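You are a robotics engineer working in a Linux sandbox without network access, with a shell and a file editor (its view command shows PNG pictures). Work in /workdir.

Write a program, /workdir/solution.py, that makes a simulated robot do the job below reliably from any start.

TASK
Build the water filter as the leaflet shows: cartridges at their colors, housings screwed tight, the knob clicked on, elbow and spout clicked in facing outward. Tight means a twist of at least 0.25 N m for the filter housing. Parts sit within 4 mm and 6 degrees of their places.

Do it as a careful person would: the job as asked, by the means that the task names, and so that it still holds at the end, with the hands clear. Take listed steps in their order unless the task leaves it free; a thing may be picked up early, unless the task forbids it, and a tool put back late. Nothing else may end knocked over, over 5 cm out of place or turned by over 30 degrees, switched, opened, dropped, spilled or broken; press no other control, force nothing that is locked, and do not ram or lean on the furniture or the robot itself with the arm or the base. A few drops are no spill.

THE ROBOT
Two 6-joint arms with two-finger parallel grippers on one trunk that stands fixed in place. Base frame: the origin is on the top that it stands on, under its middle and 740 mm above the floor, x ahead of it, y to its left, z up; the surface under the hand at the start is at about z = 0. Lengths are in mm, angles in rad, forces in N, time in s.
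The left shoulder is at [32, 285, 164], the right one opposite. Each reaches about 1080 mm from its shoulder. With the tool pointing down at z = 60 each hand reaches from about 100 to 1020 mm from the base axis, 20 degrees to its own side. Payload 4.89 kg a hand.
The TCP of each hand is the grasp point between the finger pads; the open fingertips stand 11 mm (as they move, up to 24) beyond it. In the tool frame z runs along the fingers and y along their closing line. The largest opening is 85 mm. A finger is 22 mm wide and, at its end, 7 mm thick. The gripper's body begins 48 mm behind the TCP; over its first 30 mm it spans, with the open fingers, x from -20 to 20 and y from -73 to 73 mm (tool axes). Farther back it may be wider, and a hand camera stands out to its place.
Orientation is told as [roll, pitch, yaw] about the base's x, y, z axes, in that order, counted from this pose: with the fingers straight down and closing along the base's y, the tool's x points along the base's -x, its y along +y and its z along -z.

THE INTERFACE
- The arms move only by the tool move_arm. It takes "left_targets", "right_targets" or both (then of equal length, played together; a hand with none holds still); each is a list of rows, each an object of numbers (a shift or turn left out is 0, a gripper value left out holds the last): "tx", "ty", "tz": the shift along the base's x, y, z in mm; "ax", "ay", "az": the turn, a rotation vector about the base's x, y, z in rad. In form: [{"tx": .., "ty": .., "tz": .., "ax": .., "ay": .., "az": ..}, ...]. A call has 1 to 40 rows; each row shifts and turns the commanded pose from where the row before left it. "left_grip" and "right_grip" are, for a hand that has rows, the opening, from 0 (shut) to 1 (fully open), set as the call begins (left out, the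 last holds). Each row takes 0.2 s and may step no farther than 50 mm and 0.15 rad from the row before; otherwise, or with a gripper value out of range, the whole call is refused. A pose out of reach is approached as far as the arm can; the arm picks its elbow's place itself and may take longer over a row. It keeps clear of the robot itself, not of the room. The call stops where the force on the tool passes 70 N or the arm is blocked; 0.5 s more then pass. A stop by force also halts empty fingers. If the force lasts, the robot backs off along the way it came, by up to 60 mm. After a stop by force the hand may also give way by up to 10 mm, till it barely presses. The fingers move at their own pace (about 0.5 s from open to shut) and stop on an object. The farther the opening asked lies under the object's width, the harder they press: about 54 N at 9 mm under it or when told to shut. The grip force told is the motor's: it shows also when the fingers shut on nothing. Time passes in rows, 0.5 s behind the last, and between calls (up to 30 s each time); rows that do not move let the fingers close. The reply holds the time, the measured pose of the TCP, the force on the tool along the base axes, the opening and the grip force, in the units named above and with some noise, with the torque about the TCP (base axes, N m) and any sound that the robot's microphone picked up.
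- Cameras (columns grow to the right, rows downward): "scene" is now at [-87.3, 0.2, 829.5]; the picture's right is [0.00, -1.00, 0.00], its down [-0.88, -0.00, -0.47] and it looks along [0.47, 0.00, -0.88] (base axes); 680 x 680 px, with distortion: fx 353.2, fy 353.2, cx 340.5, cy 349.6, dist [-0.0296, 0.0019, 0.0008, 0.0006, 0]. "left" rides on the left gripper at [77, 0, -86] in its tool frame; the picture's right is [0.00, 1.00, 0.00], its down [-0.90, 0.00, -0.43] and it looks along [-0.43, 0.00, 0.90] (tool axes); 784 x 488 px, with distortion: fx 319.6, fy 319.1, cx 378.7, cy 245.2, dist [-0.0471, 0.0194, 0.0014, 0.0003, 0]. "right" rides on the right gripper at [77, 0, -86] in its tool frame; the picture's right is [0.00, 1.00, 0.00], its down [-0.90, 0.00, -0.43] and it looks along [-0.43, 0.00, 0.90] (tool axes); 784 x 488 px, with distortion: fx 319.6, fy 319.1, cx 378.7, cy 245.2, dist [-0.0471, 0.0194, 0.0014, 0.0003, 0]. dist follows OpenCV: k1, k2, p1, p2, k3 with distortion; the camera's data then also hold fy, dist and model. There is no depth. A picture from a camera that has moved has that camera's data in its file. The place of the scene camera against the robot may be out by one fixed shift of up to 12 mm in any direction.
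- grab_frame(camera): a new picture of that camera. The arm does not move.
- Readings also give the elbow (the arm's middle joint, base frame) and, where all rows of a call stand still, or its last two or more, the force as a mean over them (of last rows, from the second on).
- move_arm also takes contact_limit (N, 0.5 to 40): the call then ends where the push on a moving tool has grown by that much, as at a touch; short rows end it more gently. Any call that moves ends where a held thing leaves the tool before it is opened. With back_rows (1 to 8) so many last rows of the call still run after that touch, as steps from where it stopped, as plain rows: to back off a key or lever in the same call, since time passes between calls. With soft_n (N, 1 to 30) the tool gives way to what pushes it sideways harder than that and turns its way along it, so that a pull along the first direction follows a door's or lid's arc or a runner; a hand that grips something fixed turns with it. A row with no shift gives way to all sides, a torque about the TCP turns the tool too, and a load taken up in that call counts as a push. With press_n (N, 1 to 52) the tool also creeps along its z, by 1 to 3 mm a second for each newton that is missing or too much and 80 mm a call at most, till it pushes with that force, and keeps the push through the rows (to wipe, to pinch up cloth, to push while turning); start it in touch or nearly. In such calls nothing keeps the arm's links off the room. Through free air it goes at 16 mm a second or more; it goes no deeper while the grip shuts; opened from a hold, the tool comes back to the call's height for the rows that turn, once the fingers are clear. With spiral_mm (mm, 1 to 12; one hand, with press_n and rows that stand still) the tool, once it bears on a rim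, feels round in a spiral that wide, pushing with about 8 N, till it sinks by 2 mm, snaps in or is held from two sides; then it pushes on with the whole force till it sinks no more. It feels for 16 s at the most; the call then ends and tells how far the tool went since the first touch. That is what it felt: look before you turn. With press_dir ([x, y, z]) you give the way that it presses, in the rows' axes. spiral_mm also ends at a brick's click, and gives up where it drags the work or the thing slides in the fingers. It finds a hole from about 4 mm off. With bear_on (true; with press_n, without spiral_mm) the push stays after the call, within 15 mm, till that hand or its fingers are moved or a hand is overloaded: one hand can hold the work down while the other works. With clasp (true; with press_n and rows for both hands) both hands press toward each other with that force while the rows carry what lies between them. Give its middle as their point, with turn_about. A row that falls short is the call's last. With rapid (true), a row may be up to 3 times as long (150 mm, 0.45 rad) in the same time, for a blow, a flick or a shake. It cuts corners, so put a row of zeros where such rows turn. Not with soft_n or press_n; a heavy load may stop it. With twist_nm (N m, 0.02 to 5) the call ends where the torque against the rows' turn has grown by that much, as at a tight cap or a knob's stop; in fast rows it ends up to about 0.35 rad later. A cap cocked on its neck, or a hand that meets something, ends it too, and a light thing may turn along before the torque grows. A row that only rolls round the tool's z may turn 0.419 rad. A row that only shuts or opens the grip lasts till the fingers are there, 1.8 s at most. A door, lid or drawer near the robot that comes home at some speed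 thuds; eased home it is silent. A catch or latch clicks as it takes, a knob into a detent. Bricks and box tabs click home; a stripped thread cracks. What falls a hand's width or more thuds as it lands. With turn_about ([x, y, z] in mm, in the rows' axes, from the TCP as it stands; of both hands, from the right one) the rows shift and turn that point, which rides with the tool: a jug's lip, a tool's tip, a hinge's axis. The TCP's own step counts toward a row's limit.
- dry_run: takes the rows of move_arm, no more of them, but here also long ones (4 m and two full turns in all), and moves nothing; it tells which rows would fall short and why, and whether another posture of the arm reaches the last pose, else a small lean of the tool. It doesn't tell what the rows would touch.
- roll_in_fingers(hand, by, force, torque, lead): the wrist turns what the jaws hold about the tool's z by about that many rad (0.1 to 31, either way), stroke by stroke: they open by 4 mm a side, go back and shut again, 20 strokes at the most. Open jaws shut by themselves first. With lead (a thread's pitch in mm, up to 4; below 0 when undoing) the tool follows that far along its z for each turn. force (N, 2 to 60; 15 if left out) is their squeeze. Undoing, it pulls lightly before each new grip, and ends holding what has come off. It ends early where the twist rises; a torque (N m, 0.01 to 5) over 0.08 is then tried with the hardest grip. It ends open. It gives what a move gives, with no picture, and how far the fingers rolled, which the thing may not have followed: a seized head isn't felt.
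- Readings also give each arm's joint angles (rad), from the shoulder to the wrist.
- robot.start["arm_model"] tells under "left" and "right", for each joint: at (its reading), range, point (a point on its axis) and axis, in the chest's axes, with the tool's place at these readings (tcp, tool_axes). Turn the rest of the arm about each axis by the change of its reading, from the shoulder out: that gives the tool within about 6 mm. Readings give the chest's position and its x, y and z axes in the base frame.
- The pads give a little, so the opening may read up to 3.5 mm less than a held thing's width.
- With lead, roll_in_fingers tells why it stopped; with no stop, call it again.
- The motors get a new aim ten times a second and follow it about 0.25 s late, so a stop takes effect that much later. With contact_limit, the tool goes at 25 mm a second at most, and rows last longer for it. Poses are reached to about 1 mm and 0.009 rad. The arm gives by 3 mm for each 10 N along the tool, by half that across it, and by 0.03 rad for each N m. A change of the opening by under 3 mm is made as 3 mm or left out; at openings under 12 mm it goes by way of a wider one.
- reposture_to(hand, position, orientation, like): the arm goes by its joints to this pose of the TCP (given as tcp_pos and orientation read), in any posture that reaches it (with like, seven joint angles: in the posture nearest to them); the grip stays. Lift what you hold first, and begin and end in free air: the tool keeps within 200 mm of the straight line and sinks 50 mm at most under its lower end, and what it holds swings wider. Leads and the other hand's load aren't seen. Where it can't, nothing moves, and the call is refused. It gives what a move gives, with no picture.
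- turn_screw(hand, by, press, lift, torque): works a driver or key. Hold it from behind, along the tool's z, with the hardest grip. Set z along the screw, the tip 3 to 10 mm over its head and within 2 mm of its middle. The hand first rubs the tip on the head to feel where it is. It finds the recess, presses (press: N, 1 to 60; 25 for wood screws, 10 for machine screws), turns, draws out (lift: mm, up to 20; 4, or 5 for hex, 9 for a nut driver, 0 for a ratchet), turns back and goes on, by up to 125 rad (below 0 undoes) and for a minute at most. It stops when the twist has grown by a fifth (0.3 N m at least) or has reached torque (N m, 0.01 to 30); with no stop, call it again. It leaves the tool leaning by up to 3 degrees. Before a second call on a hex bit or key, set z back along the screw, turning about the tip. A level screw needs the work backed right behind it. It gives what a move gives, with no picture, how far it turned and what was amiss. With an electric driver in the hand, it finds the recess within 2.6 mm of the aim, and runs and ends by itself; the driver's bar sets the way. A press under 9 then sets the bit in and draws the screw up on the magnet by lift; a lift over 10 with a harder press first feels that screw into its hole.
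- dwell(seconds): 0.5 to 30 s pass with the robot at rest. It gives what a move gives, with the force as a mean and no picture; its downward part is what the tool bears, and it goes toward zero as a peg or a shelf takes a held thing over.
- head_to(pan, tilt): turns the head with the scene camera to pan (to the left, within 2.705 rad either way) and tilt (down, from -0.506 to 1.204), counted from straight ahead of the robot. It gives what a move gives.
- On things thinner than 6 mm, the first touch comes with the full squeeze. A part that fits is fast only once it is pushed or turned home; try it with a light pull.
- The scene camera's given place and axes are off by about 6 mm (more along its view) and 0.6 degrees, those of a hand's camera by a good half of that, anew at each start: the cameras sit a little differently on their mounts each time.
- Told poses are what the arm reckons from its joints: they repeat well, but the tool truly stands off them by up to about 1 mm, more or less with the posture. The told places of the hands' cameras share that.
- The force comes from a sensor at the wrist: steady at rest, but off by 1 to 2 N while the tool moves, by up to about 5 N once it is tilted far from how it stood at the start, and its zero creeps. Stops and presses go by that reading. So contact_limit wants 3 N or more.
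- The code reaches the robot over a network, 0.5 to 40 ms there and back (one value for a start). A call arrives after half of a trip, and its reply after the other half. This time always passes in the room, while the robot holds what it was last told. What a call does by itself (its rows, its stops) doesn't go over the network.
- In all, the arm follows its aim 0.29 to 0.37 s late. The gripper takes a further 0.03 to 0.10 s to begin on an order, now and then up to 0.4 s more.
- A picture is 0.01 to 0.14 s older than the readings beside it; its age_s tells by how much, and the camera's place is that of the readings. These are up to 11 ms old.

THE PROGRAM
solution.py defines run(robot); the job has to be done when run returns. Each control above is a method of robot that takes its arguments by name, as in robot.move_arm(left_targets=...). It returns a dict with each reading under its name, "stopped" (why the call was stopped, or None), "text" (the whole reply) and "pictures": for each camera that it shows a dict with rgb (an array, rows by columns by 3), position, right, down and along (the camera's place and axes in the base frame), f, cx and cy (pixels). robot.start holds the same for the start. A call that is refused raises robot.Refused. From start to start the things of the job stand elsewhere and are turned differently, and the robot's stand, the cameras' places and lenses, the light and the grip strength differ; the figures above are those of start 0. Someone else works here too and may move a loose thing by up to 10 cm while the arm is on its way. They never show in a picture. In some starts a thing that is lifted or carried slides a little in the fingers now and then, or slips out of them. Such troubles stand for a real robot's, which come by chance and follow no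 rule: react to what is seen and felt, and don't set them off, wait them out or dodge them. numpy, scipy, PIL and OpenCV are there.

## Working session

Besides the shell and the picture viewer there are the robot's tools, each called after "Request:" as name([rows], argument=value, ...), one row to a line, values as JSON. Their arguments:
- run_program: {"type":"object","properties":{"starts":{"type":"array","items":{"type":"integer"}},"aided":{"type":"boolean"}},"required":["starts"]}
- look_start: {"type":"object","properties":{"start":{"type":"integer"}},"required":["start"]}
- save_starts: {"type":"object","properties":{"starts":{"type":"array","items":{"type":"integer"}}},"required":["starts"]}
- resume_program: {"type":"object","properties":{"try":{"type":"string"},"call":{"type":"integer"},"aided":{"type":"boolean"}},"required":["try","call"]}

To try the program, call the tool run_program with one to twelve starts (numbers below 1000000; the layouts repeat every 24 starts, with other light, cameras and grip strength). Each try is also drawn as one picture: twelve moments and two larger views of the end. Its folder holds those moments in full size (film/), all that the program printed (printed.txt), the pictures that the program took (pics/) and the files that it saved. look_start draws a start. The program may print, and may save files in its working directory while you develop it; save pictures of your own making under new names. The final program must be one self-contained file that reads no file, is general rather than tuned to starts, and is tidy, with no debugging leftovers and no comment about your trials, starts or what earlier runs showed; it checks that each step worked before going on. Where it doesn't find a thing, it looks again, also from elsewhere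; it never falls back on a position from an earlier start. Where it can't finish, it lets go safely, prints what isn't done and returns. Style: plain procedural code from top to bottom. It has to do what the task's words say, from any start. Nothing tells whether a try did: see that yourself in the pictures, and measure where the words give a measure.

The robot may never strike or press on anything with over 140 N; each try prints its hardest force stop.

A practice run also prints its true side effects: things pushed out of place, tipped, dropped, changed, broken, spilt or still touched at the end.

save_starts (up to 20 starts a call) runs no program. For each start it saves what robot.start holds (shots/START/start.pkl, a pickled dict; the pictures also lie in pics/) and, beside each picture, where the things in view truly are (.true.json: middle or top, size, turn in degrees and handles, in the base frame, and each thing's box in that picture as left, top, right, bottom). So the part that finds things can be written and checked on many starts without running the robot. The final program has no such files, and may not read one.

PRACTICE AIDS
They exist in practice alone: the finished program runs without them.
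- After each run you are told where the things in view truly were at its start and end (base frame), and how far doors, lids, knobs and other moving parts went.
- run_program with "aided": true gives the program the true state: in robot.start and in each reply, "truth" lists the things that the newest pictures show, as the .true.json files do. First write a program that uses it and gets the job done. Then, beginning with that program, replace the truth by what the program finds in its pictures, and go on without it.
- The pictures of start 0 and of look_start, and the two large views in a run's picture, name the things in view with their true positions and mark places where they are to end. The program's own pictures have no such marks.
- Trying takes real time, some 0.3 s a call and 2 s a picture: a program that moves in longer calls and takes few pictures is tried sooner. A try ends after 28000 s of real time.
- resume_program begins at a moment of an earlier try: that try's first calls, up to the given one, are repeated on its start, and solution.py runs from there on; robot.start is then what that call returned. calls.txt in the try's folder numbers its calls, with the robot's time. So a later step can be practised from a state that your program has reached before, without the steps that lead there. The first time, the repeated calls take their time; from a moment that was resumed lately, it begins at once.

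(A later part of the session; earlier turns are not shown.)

Request:
run_program(starts=[508,509,510,511,512,513,514,515])

```text
start 508: the program ran to its end; ended at 1345 s after 596 calls; force stops 0; side effects: none; picture: runs/066_start508/film.png
truly, at the start (base frame, mm): water filter base middle [318.0, -22.0, 33.0], turned 46.0 degrees; seal ring middle [190.0, -253.0, 15.0], turned -87.0 degrees; white filter cartridge middle [150.0, 189.0, 45.0], turned -122.0 degrees; seal ring middle [194.0, -337.0, 15.0], turned -87.0 degrees; black filter cartridge middle [207.0, 352.0, 45.0], turned 124.0 degrees; seal ring middle [198.0, -421.0, 15.0], turned -87.0 degrees; green filter cartridge middle [186.0, 259.0, 45.0], turned 57.0 degrees; filter housing middle [418.0, 239.0, 28.0], turned 116.0 degrees; filter housing middle [387.0, 422.0, 28.0], turned 45.0 degrees; filter housing middle [563.0, 331.0, 28.0], turned 36.0 degrees; inlet elbow middle [342.0, -250.0, 9.0], turned 54.0 degrees; flow knob middle [310.0, -345.0, 11.0], turned -13.0 degrees; filter spout middle [585.0, -440.0, 10.0], turned 87.0 degrees; water filter leaflet middle [635.0, -31.0, 133.0], turned -92.0 degrees; spout holder middle [447.0, -345.0, 11.0], turned -90.0 degrees
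truly, at the end (base frame, mm): water filter base middle [317.0, -20.0, 33.0], turned 46.0 degrees; white filter cartridge middle [248.0, -93.0, 95.0], turned 146.0 degrees; black filter cartridge middle [310.0, -28.0, 95.0], turned -126.0 degrees; green filter cartridge middle [372.0, 38.0, 95.0], turned -139.0 degrees; filter housing middle [310.0, -27.0, 92.0], turned 70.0 degrees; filter housing middle [248.0, -92.0, 92.0], turned 129.0 degrees; filter housing middle [372.0, 38.0, 92.0], turned 55.0 degrees; inlet elbow middle [199.0, -144.0, 55.0], turned 46.0 degrees; flow knob middle [441.0, 72.0, 41.0], turned 22.0 degrees; filter spout middle [424.0, 127.0, 113.0], turned 47.0 degrees
The filter is built.

start 509: the program ran to its end; ended at 1651 s after 710 calls; force stops 0; side effects: none; picture: runs/066_start509/film.png
truly, at the start (base frame, mm): water filter base middle [230.0, 174.0, 33.0], turned -15.0 degrees; seal ring middle [154.0, -95.0, 15.0], turned -62.0 degrees; white filter cartridge middle [190.0, 339.0, 45.0], turned 64.0 degrees; seal ring middle [194.0, -169.0, 15.0], turned -62.0 degrees; black filter cartridge middle [248.0, 626.0, 45.0], turned -155.0 degrees; seal ring middle [233.0, -244.0, 15.0], turned -62.0 degrees; green filter cartridge middle [263.0, 506.0, 45.0], turned -148.0 degrees; filter housing middle [360.0, 338.0, 57.0], turned -63.0 degrees; filter housing middle [471.0, 468.0, 28.0], turned -5.0 degrees; filter housing middle [512.0, 375.0, 28.0], turned -1.0 degrees; inlet elbow middle [425.0, -94.0, 9.0], turned -91.0 degrees; flow knob middle [294.0, -102.0, 11.0], turned -180.0 degrees; filter spout middle [598.0, -242.0, 10.0], turned 48.0 degrees; water filter leaflet middle [636.0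, 103.0, 133.0], turned -89.0 degrees; spout holder middle [447.0, -245.0, 11.0], turned -90.0 degrees; seal rest middle [194.0, -169.0, 6.0], turned -62.0 degrees
truly, at the end (base frame, mm): water filter base middle [231.0, 169.0, 33.0], turned -15.0 degrees; white filter cartridge middle [134.0, 196.0, 95.0], turned 109.0 degrees; black filter cartridge middle [221.0, 172.0, 95.0], turned 24.0 degrees; green filter cartridge middle [308.0, 148.0, 95.0], turned -140.0 degrees; filter housing middle [134.0, 196.0, 92.0], turned 110.0 degrees; filter housing middle [221.0, 172.0, 92.0], turned -47.0 degrees; filter housing middle [308.0, 149.0, 92.0], turned -112.0 degrees; inlet elbow middle [66.0, 214.0, 55.0], turned -15.0 degrees; flow knob middle [371.0, 105.0, 41.0], turned 70.0 degrees; filter spout middle [411.0, 146.0, 113.0], turned -15.0 degrees
Trouble: the left arm was stopped on its way.
The filter is built.

start 510: the program ran to its end; ended at 1512 s after 645 calls; force stops 0; side effects: none; picture: runs/066_start510/film.png
truly, at the start (base frame, mm): water filter base middle [253.0, -201.0, 33.0], turned -14.0 degrees; seal ring middle [285.0, -377.0, 15.0], turned -92.0 degrees; white filter cartridge middle [212.0, 80.0, 45.0], turned -36.0 degrees; seal ring middle [281.0, -461.0, 15.0], turned -92.0 degrees; black filter cartridge middle [137.0, 150.0, 45.0], turned -10.0 degrees; seal ring middle [278.0, -545.0, 15.0], turned -92.0 degrees; green filter cartridge middle [264.0, 217.0, 45.0], turned -151.0 degrees; filter housing middle [335.0, 36.0, 28.0], turned 43.0 degrees; filter housing middle [372.0, 158.0, 28.0], turned -173.0 degrees; filter housing middle [521.0, 144.0, 28.0], turned -18.0 degrees; inlet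 elbow middle [642.0, -412.0, 9.0], turned 114.0 degrees; flow knob middle [358.0, -414.0, 11.0], turned -63.0 degrees; filter spout middle [444.0, -587.0, 10.0], turned -132.0 degrees; water filter leaflet middle [587.0, -130.0, 133.0], turned -90.0 degrees
truly, at the end (base frame, mm): water filter base middle [252.0, -202.0, 33.0], turned -15.0 degrees; seal ring middle [243.0, -200.0, 32.0], turned -53.0 degrees; white filter cartridge middle [156.0, -176.0, 95.0], turned 108.0 degrees; black filter cartridge middle [243.0, -199.0, 95.0], turned -155.0 degrees; green filter cartridge middle [329.0, -222.0, 95.0], turned 38.0 degrees; filter housing middle [329.0, -222.0, 92.0], turned -20.0 degrees; filter housing middle [242.0, -199.0, 92.0], turned -170.0 degrees; filter housing middle [155.0, -176.0, 92.0], turned -42.0 degrees; inlet elbow middle [87.0, -158.0, 55.0], turned -14.0 degrees; flow knob middle [392.0, -265.0, 41.0], turned 56.0 degrees; filter spout middle [432.0, -225.0, 113.0], turned -16.0 degrees
The filter is built.

start 511: the program ran to its end; ended at 1404 s after 603 calls; force stops 0; side effects: none; picture: runs/066_start511/film.png
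truly, at the start (base frame, mm): water filter base middle [313.0, -71.0, 33.0], turned 4.0 degrees; seal ring middle [275.0, -350.0, 15.0], turned -96.0 degrees; white filter cartridge middle [177.0, 60.0, 45.0], turned -118.0 degrees; seal ring middle [266.0, -434.0, 15.0], turned -96.0 degrees; black filter cartridge middle [119.0, 194.0, 45.0], turned -172.0 degrees; green filter cartridge middle [237.0, 213.0, 45.0], turned 14.0 degrees; filter housing middle [320.0, 113.0, 28.0], turned 34.0 degrees; filter housing middle [357.0, 242.0, 28.0], turned -133.0 degrees; filter housing middle [452.0, 95.0, 28.0], turned -70.0 degrees; inlet elbow middle [551.0, -364.0, 9.0], turned 62.0 degrees; flow knob middle [453.0, -268.0, 11.0], turned -66.0 degrees; filter spout middle [603.0, -487.0, 10.0], turned -26.0 degrees; water filter leaflet middle [634.0, -91.0, 133.0], turned -89.0 degrees; spout holder middle [447.0, -445.0, 11.0], turned -90.0 degrees; seal rest middle [266.0, -434.0, 6.0], turned -96.0 degrees
truly, at the end (base frame, mm): water filter base middle [312.0, -70.0, 33.0], turned 4.0 degrees; white filter cartridge middle [212.0, -78.0, 95.0], turned -34.0 degrees; black filter cartridge middle [302.0, -70.0, 95.0], turned -58.0 degrees; green filter cartridge middle [392.0, -64.0, 95.0], turned -130.0 degrees; filter housing middle [392.0, -64.0, 92.0], turned -91.0 degrees; filter housing middle [302.0, -71.0, 92.0], turned -78.0 degrees; filter housing middle [213.0, -78.0, 92.0], turned -31.0 degrees; inlet elbow middle [142.0, -83.0, 55.0], turned 4.0 degrees; flow knob middle [466.0, -85.0, 41.0], turned -143.0 degrees; filter spout middle [490.0, -33.0, 113.0], turned 4.0 degrees
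The filter is built.

start 512: the program ran to its end; ended at 1559 s after 675 calls; force stops 0; side effects: none; picture: runs/066_start512/film.png
truly, at the start (base frame, mm): water filter base middle [276.0, -30.0, 33.0], turned -141.0 degrees; white filter cartridge middle [215.0, 268.0, 45.0], turned -78.0 degrees; black filter cartridge middle [199.0, 422.0, 45.0], turned 157.0 degrees; green filter cartridge middle [315.0, 337.0, 45.0], turned 85.0 degrees; filter housing middle [434.0, 244.0, 28.0], turned -130.0 degrees; filter housing middle [479.0, 379.0, 28.0], turned 122.0 degrees; filter housing middle [548.0, 264.0, 28.0], turned -64.0 degrees; inlet elbow middle [454.0, -238.0, 9.0], turned -15.0 degrees; flow knob middle [332.0, -258.0, 11.0], turned -162.0 degrees; filter spout middle [582.0, -399.0, 10.0], turned -58.0 degrees; water filter leaflet middle [621.0, -22.0, 133.0], turned -91.0 degrees; spout holder middle [447.0, -345.0, 11.0], turned -90.0 degrees
truly, at the end (base frame, mm): water filter base middle [274.0, -28.0, 33.0], turned -141.0 degrees; seal ring middle [352.0, 35.0, 32.0], turned -49.0 degrees; white filter cartridge middle [353.0, 34.0, 95.0], turned -171.0 degrees; black filter cartridge middle [283.0, -22.0, 95.0], turned 73.0 degrees; green filter cartridge middle [211.0, -78.0, 95.0], turned -147.0 degrees; filter housing middle [282.0, -22.0, 92.0], turned -98.0 degrees; filter housing middle [212.0, -78.0, 92.0], turned -179.0 degrees; filter housing middle [352.0, 34.0, 92.0], turned -134.0 degrees; inlet elbow middle [408.0, 79.0, 55.0], turned -140.0 degrees; flow knob middle [140.0, -103.0, 41.0], turned 172.0 degrees; filter spout middle [149.0, -160.0, 113.0], turned -142.0 degrees
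Trouble: the left arm was stopped on its way.
Trouble: there is no room to put down the housing.
The filter is built.

start 513: the program ran to its end; ended at 1443 s after 628 calls; force stops 0; side effects: none; picture: runs/066_start513/film.png
truly, at the start (base frame, mm): water filter base middle [307.0, 6.0, 33.0], turned -27.0 degrees; seal ring middle [269.0, -214.0, 15.0], turned -107.0 degrees; white filter cartridge middle [351.0, 250.0, 45.0], turned 30.0 degrees; seal ring middle [245.0, -295.0, 15.0], turned -107.0 degrees; black filter cartridge middle [332.0, 447.0, 45.0], turned 112.0 degrees; seal ring middle [221.0, -376.0, 15.0], turned -107.0 degrees; filter housing middle [455.0, 218.0, 28.0], turned 165.0 degrees; filter housing middle [346.0, 375.0, 57.0], turned -87.0 degrees; filter housing middle [468.0, 374.0, 28.0], turned -30.0 degrees; inlet elbow middle [500.0, -320.0, 9.0], turned 35.0 degrees; flow knob middle [396.0, -181.0, 11.0], turned 65.0 degrees; filter spout middle [402.0, -453.0, 10.0], turned -77.0 degrees; water filter leaflet middle [610.0, -52.0, 133.0], turned -89.0 degrees; spout holder middle [386.0, -356.0, 11.0], turned -76.0 degrees
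truly, at the end (base frame, mm): water filter base middle [305.0, 7.0, 33.0], turned -27.0 degrees; white filter cartridge middle [216.0, 53.0, 95.0], turned -163.0 degrees; black filter cartridge middle [296.0, 12.0, 95.0], turned -94.0 degrees; green filter cartridge middle [376.0, -29.0, 95.0], turned 84.0 degrees; filter housing middle [376.0, -30.0, 92.0], turned 117.0 degrees; filter housing middle [216.0, 52.0, 92.0], turned -154.0 degrees; filter housing middle [296.0, 11.0, 92.0], turned 43.0 degrees; inlet elbow middle [153.0, 85.0, 55.0], turned -27.0 degrees; flow knob middle [428.0, -86.0, 41.0], turned 152.0 degrees; filter spout middle [476.0, -54.0, 113.0], turned -28.0 degrees
Trouble: the spout is not where it was.
The filter is built.

start 514: the program ran to its end; ended at 1472 s after 601 calls; force stops 0; side effects: none; picture: runs/066_start514/film.png
truly, at the start (base frame, mm): water filter base middle [252.0, 68.0, 33.0], turned -122.0 degrees; seal ring middle [205.0, -182.0, 15.0], turned -97.0 degrees; seal ring middle [195.0, -266.0, 15.0], turned -97.0 degrees; seal ring middle [186.0, -349.0, 15.0], turned -97.0 degrees; green filter cartridge middle [312.0, 350.0, 45.0], turned -176.0 degrees; filter housing middle [407.0, 367.0, 57.0], turned -89.0 degrees; filter housing middle [371.0, 444.0, 57.0], turned -89.0 degrees; filter housing middle [500.0, 414.0, 28.0], turned -77.0 degrees; inlet elbow middle [470.0, -265.0, 9.0], turned 74.0 degrees; flow knob middle [477.0, -35.0, 11.0], turned -90.0 degrees; filter spout middle [382.0, -247.0, 10.0], turned -178.0 degrees; water filter leaflet middle [641.0, 90.0, 133.0], turned -90.0 degrees; spout holder middle [353.0, -278.0, 11.0], turned -99.0 degrees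; seal rest middle [195.0, -266.0, 6.0], turned -97.0 degrees
truly, at the end (base frame, mm): water filter base middle [251.0, 69.0, 33.0], turned -122.0 degrees; white filter cartridge middle [305.0, 154.0, 95.0], turned 57.0 degrees; seal ring middle [257.0, 77.0, 32.0], turned 117.0 degrees; black filter cartridge middle [257.0, 77.0, 95.0], turned 156.0 degrees; green filter cartridge middle [210.0, 1.0, 95.0], turned -149.0 degrees; filter housing middle [257.0, 78.0, 92.0], turned 128.0 degrees; filter housing middle [304.0, 154.0, 92.0], turned -154.0 degrees; filter housing middle [209.0, 1.0, 92.0], turned -97.0 degrees; inlet elbow middle [342.0, 214.0, 55.0], turned -122.0 degrees; flow knob middle [149.0, -46.0, 41.0], turned -78.0 degrees; filter spout middle [177.0, -97.0, 113.0], turned -121.0 degrees
Trouble: the white cartridge is not in its place.
The filter is built.

start 515: the program ran to its end; ended at 1679 s after 712 calls; force stops 0; side effects: none; picture: runs/066_start515/film.png
truly, at the start (base frame, mm): water filter base middle [301.0, 101.0, 33.0], turned -67.0 degrees; seal ring middle [297.0, -143.0, 15.0], turned -99.0 degrees; white filter cartridge middle [237.0, 377.0, 45.0], turned -11.0 degrees; seal ring middle [283.0, -226.0, 15.0], turned -99.0 degrees; seal ring middle [269.0, -310.0, 15.0], turned -99.0 degrees; filter housing middle [389.0, 362.0, 57.0], turned -81.0 degrees; filter housing middle [384.0, 494.0, 57.0], turned -115.0 degrees; filter housing middle [498.0, 437.0, 28.0], turned -94.0 degrees; inlet elbow middle [392.0, -358.0, 9.0], turned 59.0 degrees; flow knob middle [382.0, -242.0, 11.0], turned 80.0 degrees; filter spout middle [423.0, -399.0, 10.0], turned 39.0 degrees; water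 filter leaflet middle [571.0, 69.0, 133.0], turned -93.0 degrees; spout holder middle [447.0, -245.0, 11.0], turned -90.0 degrees; seal rest middle [283.0, -226.0, 6.0], turned -99.0 degrees
truly, at the end (base frame, mm): water filter base middle [299.0, 99.0, 33.0], turned -67.0 degrees; seal ring middle [329.0, 26.0, 32.0], turned -46.0 degrees; white filter cartridge middle [261.0, 191.0, 95.0], turned 123.0 degrees; seal ring middle [295.0, 110.0, 32.0], turned -5.0 degrees; black filter cartridge middle [296.0, 109.0, 95.0], turned -63.0 degrees; seal ring middle [260.0, 191.0, 32.0], turned 26.0 degrees; green filter cartridge middle [330.0, 26.0, 95.0], turned 61.0 degrees; filter housing middle [261.0, 192.0, 92.0], turned 60.0 degrees; filter housing middle [330.0, 26.0, 92.0], turned -128.0 degrees; filter housing middle [295.0, 109.0, 92.0], turned -149.0 degrees; inlet elbow middle [233.0, 257.0, 55.0], turned -67.0 degrees; flow knob middle [334.0, -51.0, 41.0], turned -114.0 degrees; filter spout middle [391.0, -58.0, 113.0], turned -68.0 degrees
Trouble: the left arm was stopped on its way.
Trouble: the right arm was stopped on its way.
The filter is built.
```

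View /workdir/runs/066_start514/film.png

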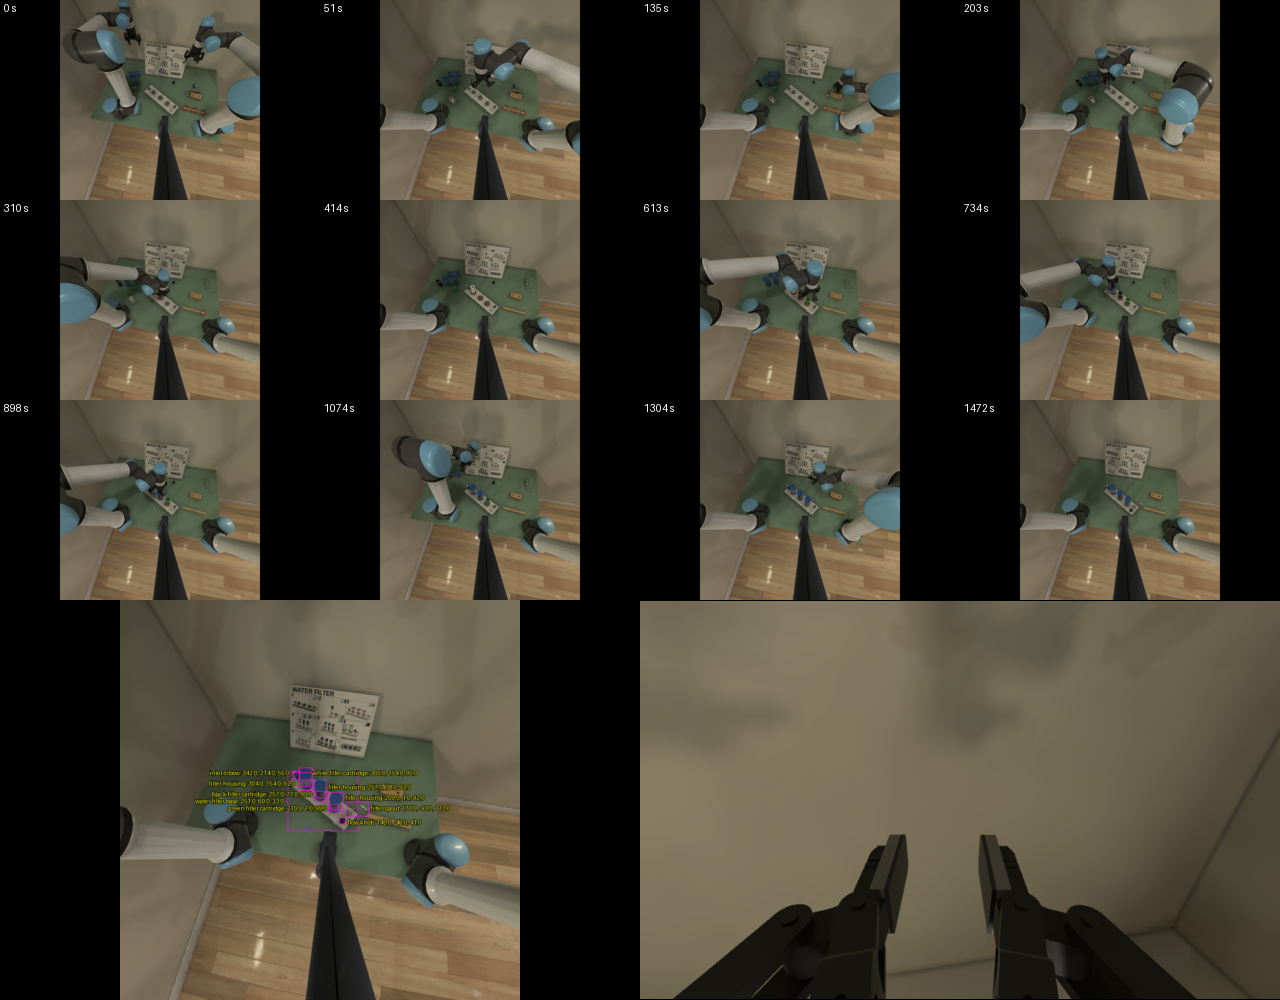

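View /workdir/runs/066_start512/film.png

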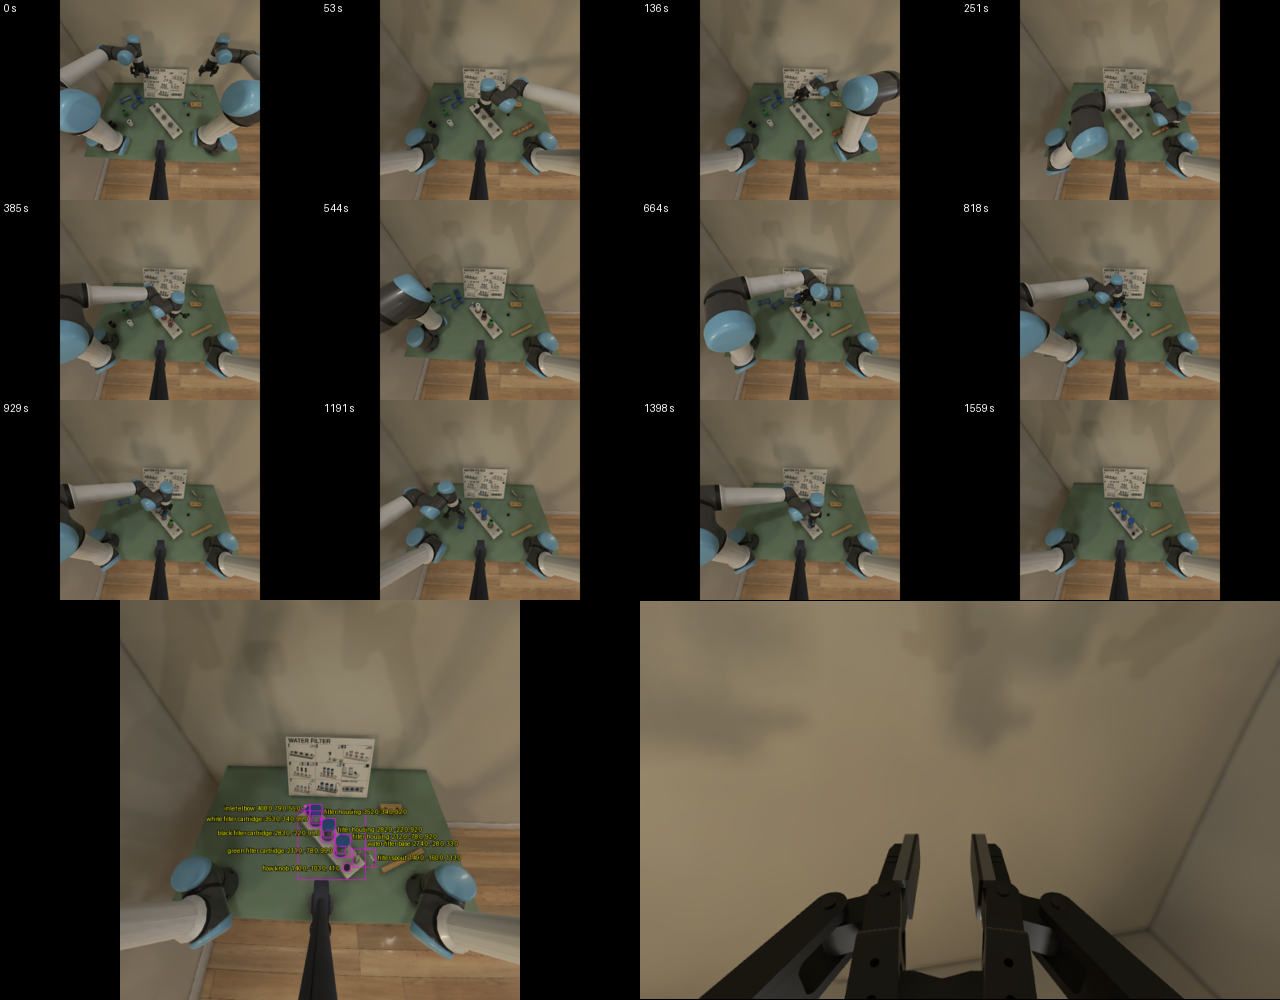

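```bash
cd /workdir; cat dev/pv.py; ls runs/066_start514 runs/066_start514/film; ls runs/066_start514/pics | wc -l
```

```text
import sys,os,glob,cv2,numpy as np
# usage: pv.py cols scale RUN:call ...   pictures of a clean run by call number
ims=[]
for a in sys.argv[3:]:
    r,c=a.split(':');d=glob.glob('/workdir/runs/*start'+r)[-1]
    g=[l.split()[0] for l in open(d+'/calls.txt') if 'grab_frame' in l]
    names=sorted((int(n.split('_')[0]),n) for n in os.listdir(d+'/pics') if n.endswith('.png') and not n.startswith('000'))
    im=cv2.imread(d+'/pics/'+names[g.index(c)][1])
    if im.shape[0]==680: im=cv2.resize(im[250:530,115:565],(784,488),interpolation=cv2.INTER_CUBIC)
    im=cv2.resize(np.clip(im*1.3,0,255).astype(np.uint8),None,fx=float(sys.argv[2]),fy=float(sys.argv[2]),interpolation=cv2.INTER_AREA)
    cv2.putText(im,a,(5,18),0,0.55,(0,255,255),1);ims.append(im)
cols=int(sys.argv[1])
while len(ims)%cols: ims.append(np.zeros_like(ims[0]))
cv2.imwrite('/workdir/view/a.png',np.vstack([np.hstack(ims[i:i+cols]) for i in range(0,len(ims),cols)]))
runs/066_start514:
calls.txt
film
film.png
pics
printed.txt
solution.py

runs/066_start514/film:
00_0s.png
01_51s.png
02_135s.png
03_203s.png
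04_310s.png
05_414s.png
06_613s.png
07_734s.png
08_898s.png
09_1074s.png
10_1304s.png
11_1472s.png
250
```

```bash
cd /workdir && grep -n "def inspect" -B28 -A48 src/60_looking.py; awk '$2>=375 && $2<=500 && /grab/' runs/066_start514/calls.txt | tr '\n' ';'
```

```text
285-
286-def locate_in_hand(job, hand, picture):
287-    """Measures how a part lies in the fingers, where it may have slid."""
288-    held, tool = job["held"][hand], tool_now(job, hand)
289-    mask_hand_only(job, hand, picture)
290-    pads = backed(tool, -PAD_DEPTH)
291-    choices = [dict(held)]
292-    for play in SLID_PLAY, PIVOTED_PLAY:
293-        choices.append(dict(held, pose=best_outline(job, picture, held, play, pads)))
294-        fit_outline(job, [picture], choices[-1], play / 4, pads, reaches=(4, 3), others=job["things"])
295-    middle = pose(middle_of(held["solids"]) * UP)
296-    shares = [edge_share(job, [picture], choice, HELD_PLAY, job["things"], choice["pose"] @ middle)
297-              for choice in choices]
298-    best = np.argmax(np.subtract(shares, (0, 0.05, 0.12)))
299-    log("  held", np.array(shares), best, twist_of(inverse(pads) @ choices[best]["pose"] @ inverse(held["pose"]) @ pads) * (1, 1, 1, 57, 57, 57))
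300-    held["pose"] = choices[best]["pose"]
301-    held["in hand"] = inverse(tool) @ held["pose"]
302-
303-
304-def newest_part(job):
305-    kind, seat = job["parts"][-1]
306-    return new_thing(kind, job["base"]["pose"] @ seat)
307-
308-
309-def reseat(job, seat):
310-    set_parts(job, job["parts"][:-1] + [(job["parts"][-1][0], seat)])
311-
312-
313:def inspect(job, hand):
314-    """Measures the newest part on the base, notes where it faces and gives its pose in the base's frame."""
315-    pictures = look(job, hand)
316-    mask_hand_only(job, hand, pictures[0])
317-    views = [(picture, picture["free"]) for picture in pictures]
318-    part, (kind, seat) = newest_part(job), job["parts"][-1]
319-    others, axes = with_parts(job, job["parts"][:-1])["things"], part["pose"]
320-    choices = [(part, FLAT_PLAY if kind == "ring" else SEAT_PLAY)]
321-    if kind in FACING:
322-        choices.append((dict(part, pose=best_outline(job, pictures[0], part, SEAT_PLAY, axes, 1000)), SEAT_PLAY))
323-    for out, height, tilt in HANGING if kind == "ring" else ():
324-        poses = axes @ spin(circle(36)) @ pose((out, 0, height), (0, tilt, 0))
325-        choices.append((dict(part, pose=best_pose(job, views, part, poses, ASKEW_PLAY / 4, count=100)), ASKEW_PLAY))
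326-    shares = [edge_share(job, pictures, choice, play, others, axes) for choice, play in choices]
327-    # A ring looks much the same when it is tilted the other way, but it cannot reach into the deck.
328-    shares = [share * (heights_of(choice)[0] > DECK - 6) for share, (choice, _) in zip(shares, choices)]
329-    best = choices[np.argmax(shares)][0]
330-    found = inverse(job["base"]["pose"]) @ best["pose"]
331-    log("  inspect", kind, np.array(shares), *[twist_of(inverse(axes) @ t[0]["pose"]) * (1, 1, 1, 57, 57, 57) for t in choices], "colour %.2f" % quality(job, views, best)[0])
332-    # A bare boss has edges much like those of a ring, so a ring has to show its colour as well.
333-    if (max(shares) < LEAST_SHARES.get(kind, 0.25) or length((found - seat)[:2, 3]) > 14
334-            or kind == "ring" and quality(job, views, best)[0] < 0.1):
335-        set_parts(job, job["parts"][:-1])
336-        raise RuntimeError("the %s is not in its place" % kind)
337-    if kind in FACING:
338-        reseat(job, pose(seat[:3, 3], (0, 0, heading(found[:3, 0]))))
339-    return found
165 379.6 s grab_frame;166 380.2 s grab_frame;167 380.4 s grab_frame;172 391.2 s grab_frame;173 391.8 s grab_frame;174 392.0 s grab_frame;179 407.0 s grab_frame;182 413.9 s grab_frame;184 420.6 s grab_frame;186 424.0 s grab_frame;188 426.2 s grab_frame;191 437.1 s grab_frame;193 440.3 s grab_frame;195 442.9 s grab_frame;198 462.3 s grab_frame;200 470.1 s grab_frame;202 474.8 s grab_frame;205 484.9 s grab_frame;207 489.5 s grab_frame;209 497.3 s grab_frame;
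```

```bash
cd /workdir && python3 dev/pv.py 2 0.9 514:173 514:174 514:179 514:182; grep -n "LEAST_SHARES\b" -A1 src/60_looking.py | head; awk '$1>=174 && $1<=182' runs/066_start514/calls.txt;  awk '$2>=490 && $2<=560' runs/066_start514/calls.txt | tr '\n' ';'
```

```text
24:LEAST_SHARES = dict.fromkeys(["ring"] + CARTRIDGES, 0.44)
25-
--
333:    if (max(shares) < LEAST_SHARES.get(kind, 0.25) or length((found - seat)[:2, 3]) > 14
334-            or kind == "ring" and quality(job, views, best)[0] < 0.1):
174 392.0 s grab_frame
175 398.8 s move_arm
176 404.1 s move_arm
177 405.2 s move_arm
178 406.9 s move_arm
179 407.0 s grab_frame
180 408.7 s move_arm
181 413.9 s move_arm
182 413.9 s grab_frame
208 497.3 s move_arm;209 497.3 s grab_frame;210 520.6 s move_arm;211 525.6 s move_arm;212 525.6 s grab_frame;213 527.7 s move_arm;214 532.5 s move_arm;215 532.5 s grab_frame;216 532.7 s grab_frame;217 535.2 s move_arm;218 536.3 s move_arm;219 537.4 s move_arm;220 538.5 s move_arm;221 541.4 s move_arm;222 543.1 s move_arm;223 545.2 s move_arm;224 556.1 s move_arm;225 556.1 s grab_frame;226 559.4 s move_arm;
```

View /workdir/view/a.png

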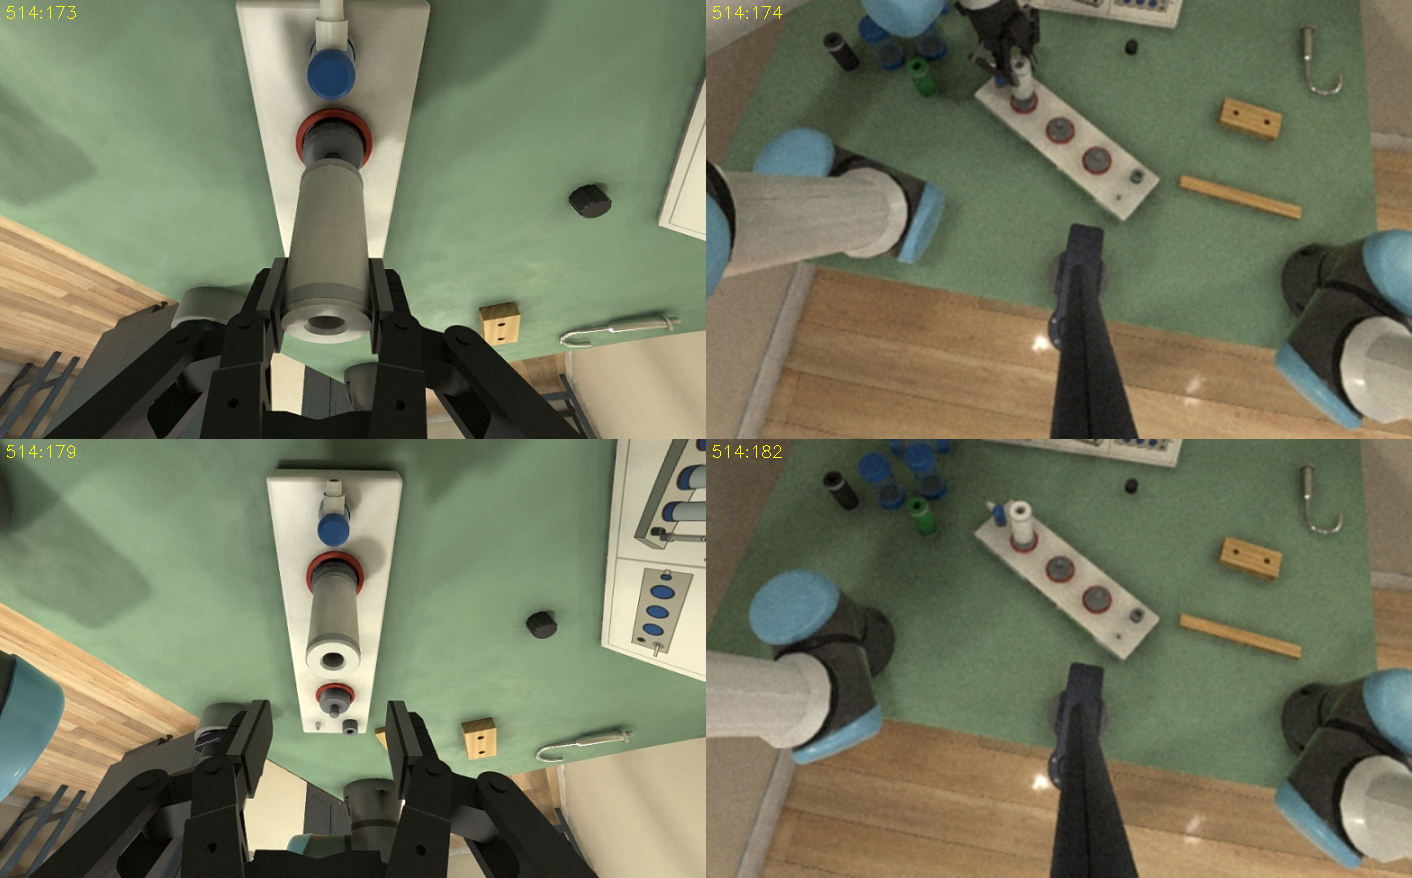

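```bash
cd /workdir && for k in white black green; do echo $k; grep -h "inspect $k cartridge" runs/05[4-9]*/log.txt | sed -E 's/.*cartridge \[([0-9. ]+)\].*/\1/' | sort -n | tr '\n' ' '; echo; done; grep -h "inspect white cartridge" runs/059*/log.txt | cut -c1-150; grep -n "def edge_share" -A22 src/*.py; grep -n "def quality" -A22 src/*.py; grep -n "def hover_over" -A22 src/*.py
```

```text
white
0.52 0.55 0.55 0.57 0.58 0.58 0.6 0.61 0.62 0.63 0.65 0.66 0.67 0.67 0.67 0.67 0.68 0.69 0.69 0.7 0.7 0.71 0.72 0.73 0.74 
black
0.62 0.67 0.7 0.71 0.72 0.73 0.74 0.74 0.74 0.75 0.75 0.75 0.75 0.76 0.76 0.77 0.77 0.78 0.8 0.8 0.8 0.81 0.82 0.82 0.83 
green
0.58 0.6 0.62 0.65 0.65 0.67 0.67 0.69 0.7 0.71 0.71 0.72 0.74 0.74 0.74 0.75 0.76 0.77 0.77 0.77 0.79 0.79 0.81 0.83 0.85 
 224   inspect white cartridge [0.72] [ 0.36 -0.14 -1.92  0.47 -0.93  1.26]
 191   inspect white cartridge [0.67] [ 0.06 -0.43 -0.28 -0.08  0.   -0.38]
 219   inspect white cartridge [0.61] [ 0.28  0.38 -1.05  0.55 -0.17 -1.41]
 202   inspect white cartridge [0.63] [ 0.16 -0.3  -0.33 -0.28  0.01 -1.6 ]
 207   inspect white cartridge [0.62] [-0.03 -0.26 -0.36  0.22 -0.05 -5.44]
 228   inspect white cartridge [0.73] [ 0.16 -0.32 -0.37 -0.03 -0.03 -1.97]
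 315   inspect white cartridge [0.67] [ 0.16 -0.18  0.02  0.38 -0.19  1.46]
 388   inspect white cartridge [0.68] [ 0.29 -0.11 -1.08  0.51  0.31  0.86]
src/60_looking.py:255:def edge_share(job, pictures, thing, play, others, axes=None):
src/60_looking.py-256-    """Fits a thing to the pictures, and tells what share of its outline then lies on edges."""
src/60_looking.py-257-    met, count = fit_outline(job, pictures, thing, play, axes, reaches=(6, 4, 2, 2), others=others).sum(axis=1)
src/60_looking.py-258-    return met / (count + 5)
src/60_looking.py-259-
src/60_looking.py-260-
src/60_looking.py-261-def locate(job, pictures, thing):
src/60_looking.py-262-    """Measures a loose thing closely, and makes sure that nothing else has left its place."""
src/60_looking.py-263-    for other in job["things"]:
src/60_looking.py-264-        if other["kind"] not in LOOSE:
src/60_looking.py-265-            continue
src/60_looking.py-266-        others = besides(job["things"], other)
src/60_looking.py-267-        views = [(picture, open_pixels(job, picture, others)) for picture in pictures]
src/60_looking.py-268-        if other is thing:
src/60_looking.py-269-            near = best_pose(job, views, thing, thing["pose"][None], np.array([5, 5, 0, 0, 0, 0.08]), count=150)
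src/60_looking.py-270-            best = best_by_edges(job, pictures, [dict(thing), dict(thing, pose=near)], others)
src/60_looking.py-271-            thing.update(best_of_look_alikes(job, pictures, best, others))
src/60_looking.py-272-        colours, seen = quality(job, views, other)
src/60_looking.py-273-        if other is thing or colours * seen < -0.2 * seen - 100:
src/60_looking.py-274-            edges = edge_share(job, pictures, dict(other), ON_TABLE, others)
src/60_looking.py-275-            log("  locate", other["kind"], other is thing, round(colours, 2), round(seen), round(edges, 2))
src/60_looking.py-276-            if edges + max(colours, 0) < 0.4:
src/60_looking.py-277-                raise RuntimeError("the %s is not where it was" % other["kind"])
src/55_search.py:222:def quality(job, views, thing):
src/55_search.py-223-    """How well a thing's colours show where it is thought to be, from -1 to 1, and the area seen."""
src/55_search.py-224-    gain, seen = support(job, views, probes_of(thing["solids"]), thing["pose"][None])
src/55_search.py-225-    return gain[0] / (seen[0] + 1), seen[0]
src/55_search.py-226-
src/55_search.py-227-
src/55_search.py-228-def best_by_edges(job, pictures, choices, known):
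src/55_search.py-229-    """Fits things in different poses to the edges, and gives the one whose outline meets them best."""
src/55_search.py-230-    gains = []
src/55_search.py-231-    for thing in choices:
src/55_search.py-232-        fit_outline(job, pictures, thing, ANY_WAY if thing["leans"] else ON_TABLE, reaches=(6, 4, 2), others=known)
src/55_search.py-233-        met, count = np.sum([fit_outline(job, [picture], dict(thing), ON_TABLE, reaches=(3, 2), others=known)
src/55_search.py-234-                             for picture in pictures], axis=(0, 2))
src/55_search.py-235-        gains.append(met - (0.38 if thing["leans"] else 0.3) * count)
src/55_search.py-236-    return choices[np.argmax(gains)]
src/55_search.py-237-
src/55_search.py-238-
src/55_search.py-239-def turned_round(thing):
src/55_search.py-240-    pivot = pose(centre_of(thing))
src/55_search.py-241-    return dict(thing, pose=pivot @ spin(np.pi) @ inverse(pivot) @ thing["pose"])
src/55_search.py-242-
src/55_search.py-243-
src/55_search.py-244-def end_for_end(thing):
src/60_looking.py:31:def hover_over(job, hand, point, distance, yaw):
src/60_looking.py-32-    """Aims a hand at a point, from about this far and with about this heading. False if there is no way."""
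src/60_looking.py-33-    tools, costs = [], []
src/60_looking.py-34-    leans = [(0, 0)] + list(itertools.product((0.25, 0.5), circle(8)))
src/60_looking.py-35-    for (lean, way), turn, farther in itertools.product(leans, (0, -0.5, 0.5, -1, 1, -2, 2), (0, 60)):
src/60_looking.py-36-        tilted = pose(point, lean * np.array([np.cos(way), np.sin(way), 0]))
src/60_looking.py-37-        tools.append(backed(tilted @ spin(yaw + turn) @ DOWN, distance + farther))
src/60_looking.py-38-        costs.append(2 * lean + abs(turn) + farther / 100)
src/60_looking.py-39-    rooms = room(job, hand, joints_for(hand, np.array(tools)), job["opening"][hand])
src/60_looking.py-40-    best = np.argmin(np.array(costs) + 10 * (rooms < 15) + 10 * (rooms < 5))
src/60_looking.py-41-    if rooms[best] < 5:
src/60_looking.py-42-        return False
src/60_looking.py-43-    try:
src/60_looking.py-44-        travel(job, hand, tools[best])
src/60_looking.py-45-    except NoWay:
src/60_looking.py-46-        return False
src/60_looking.py-47-    return True
src/60_looking.py-48-
src/60_looking.py-49-
src/60_looking.py-50-def look_down_at(job, hand, point, distance, yaw):
src/60_looking.py-51-    """A list with one picture of a point; empty if there is no way."""
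src/60_looking.py-52-    return [take_picture(job, hand)] if hover_over(job, hand, point, distance, yaw) else []
src/60_looking.py-53-
```

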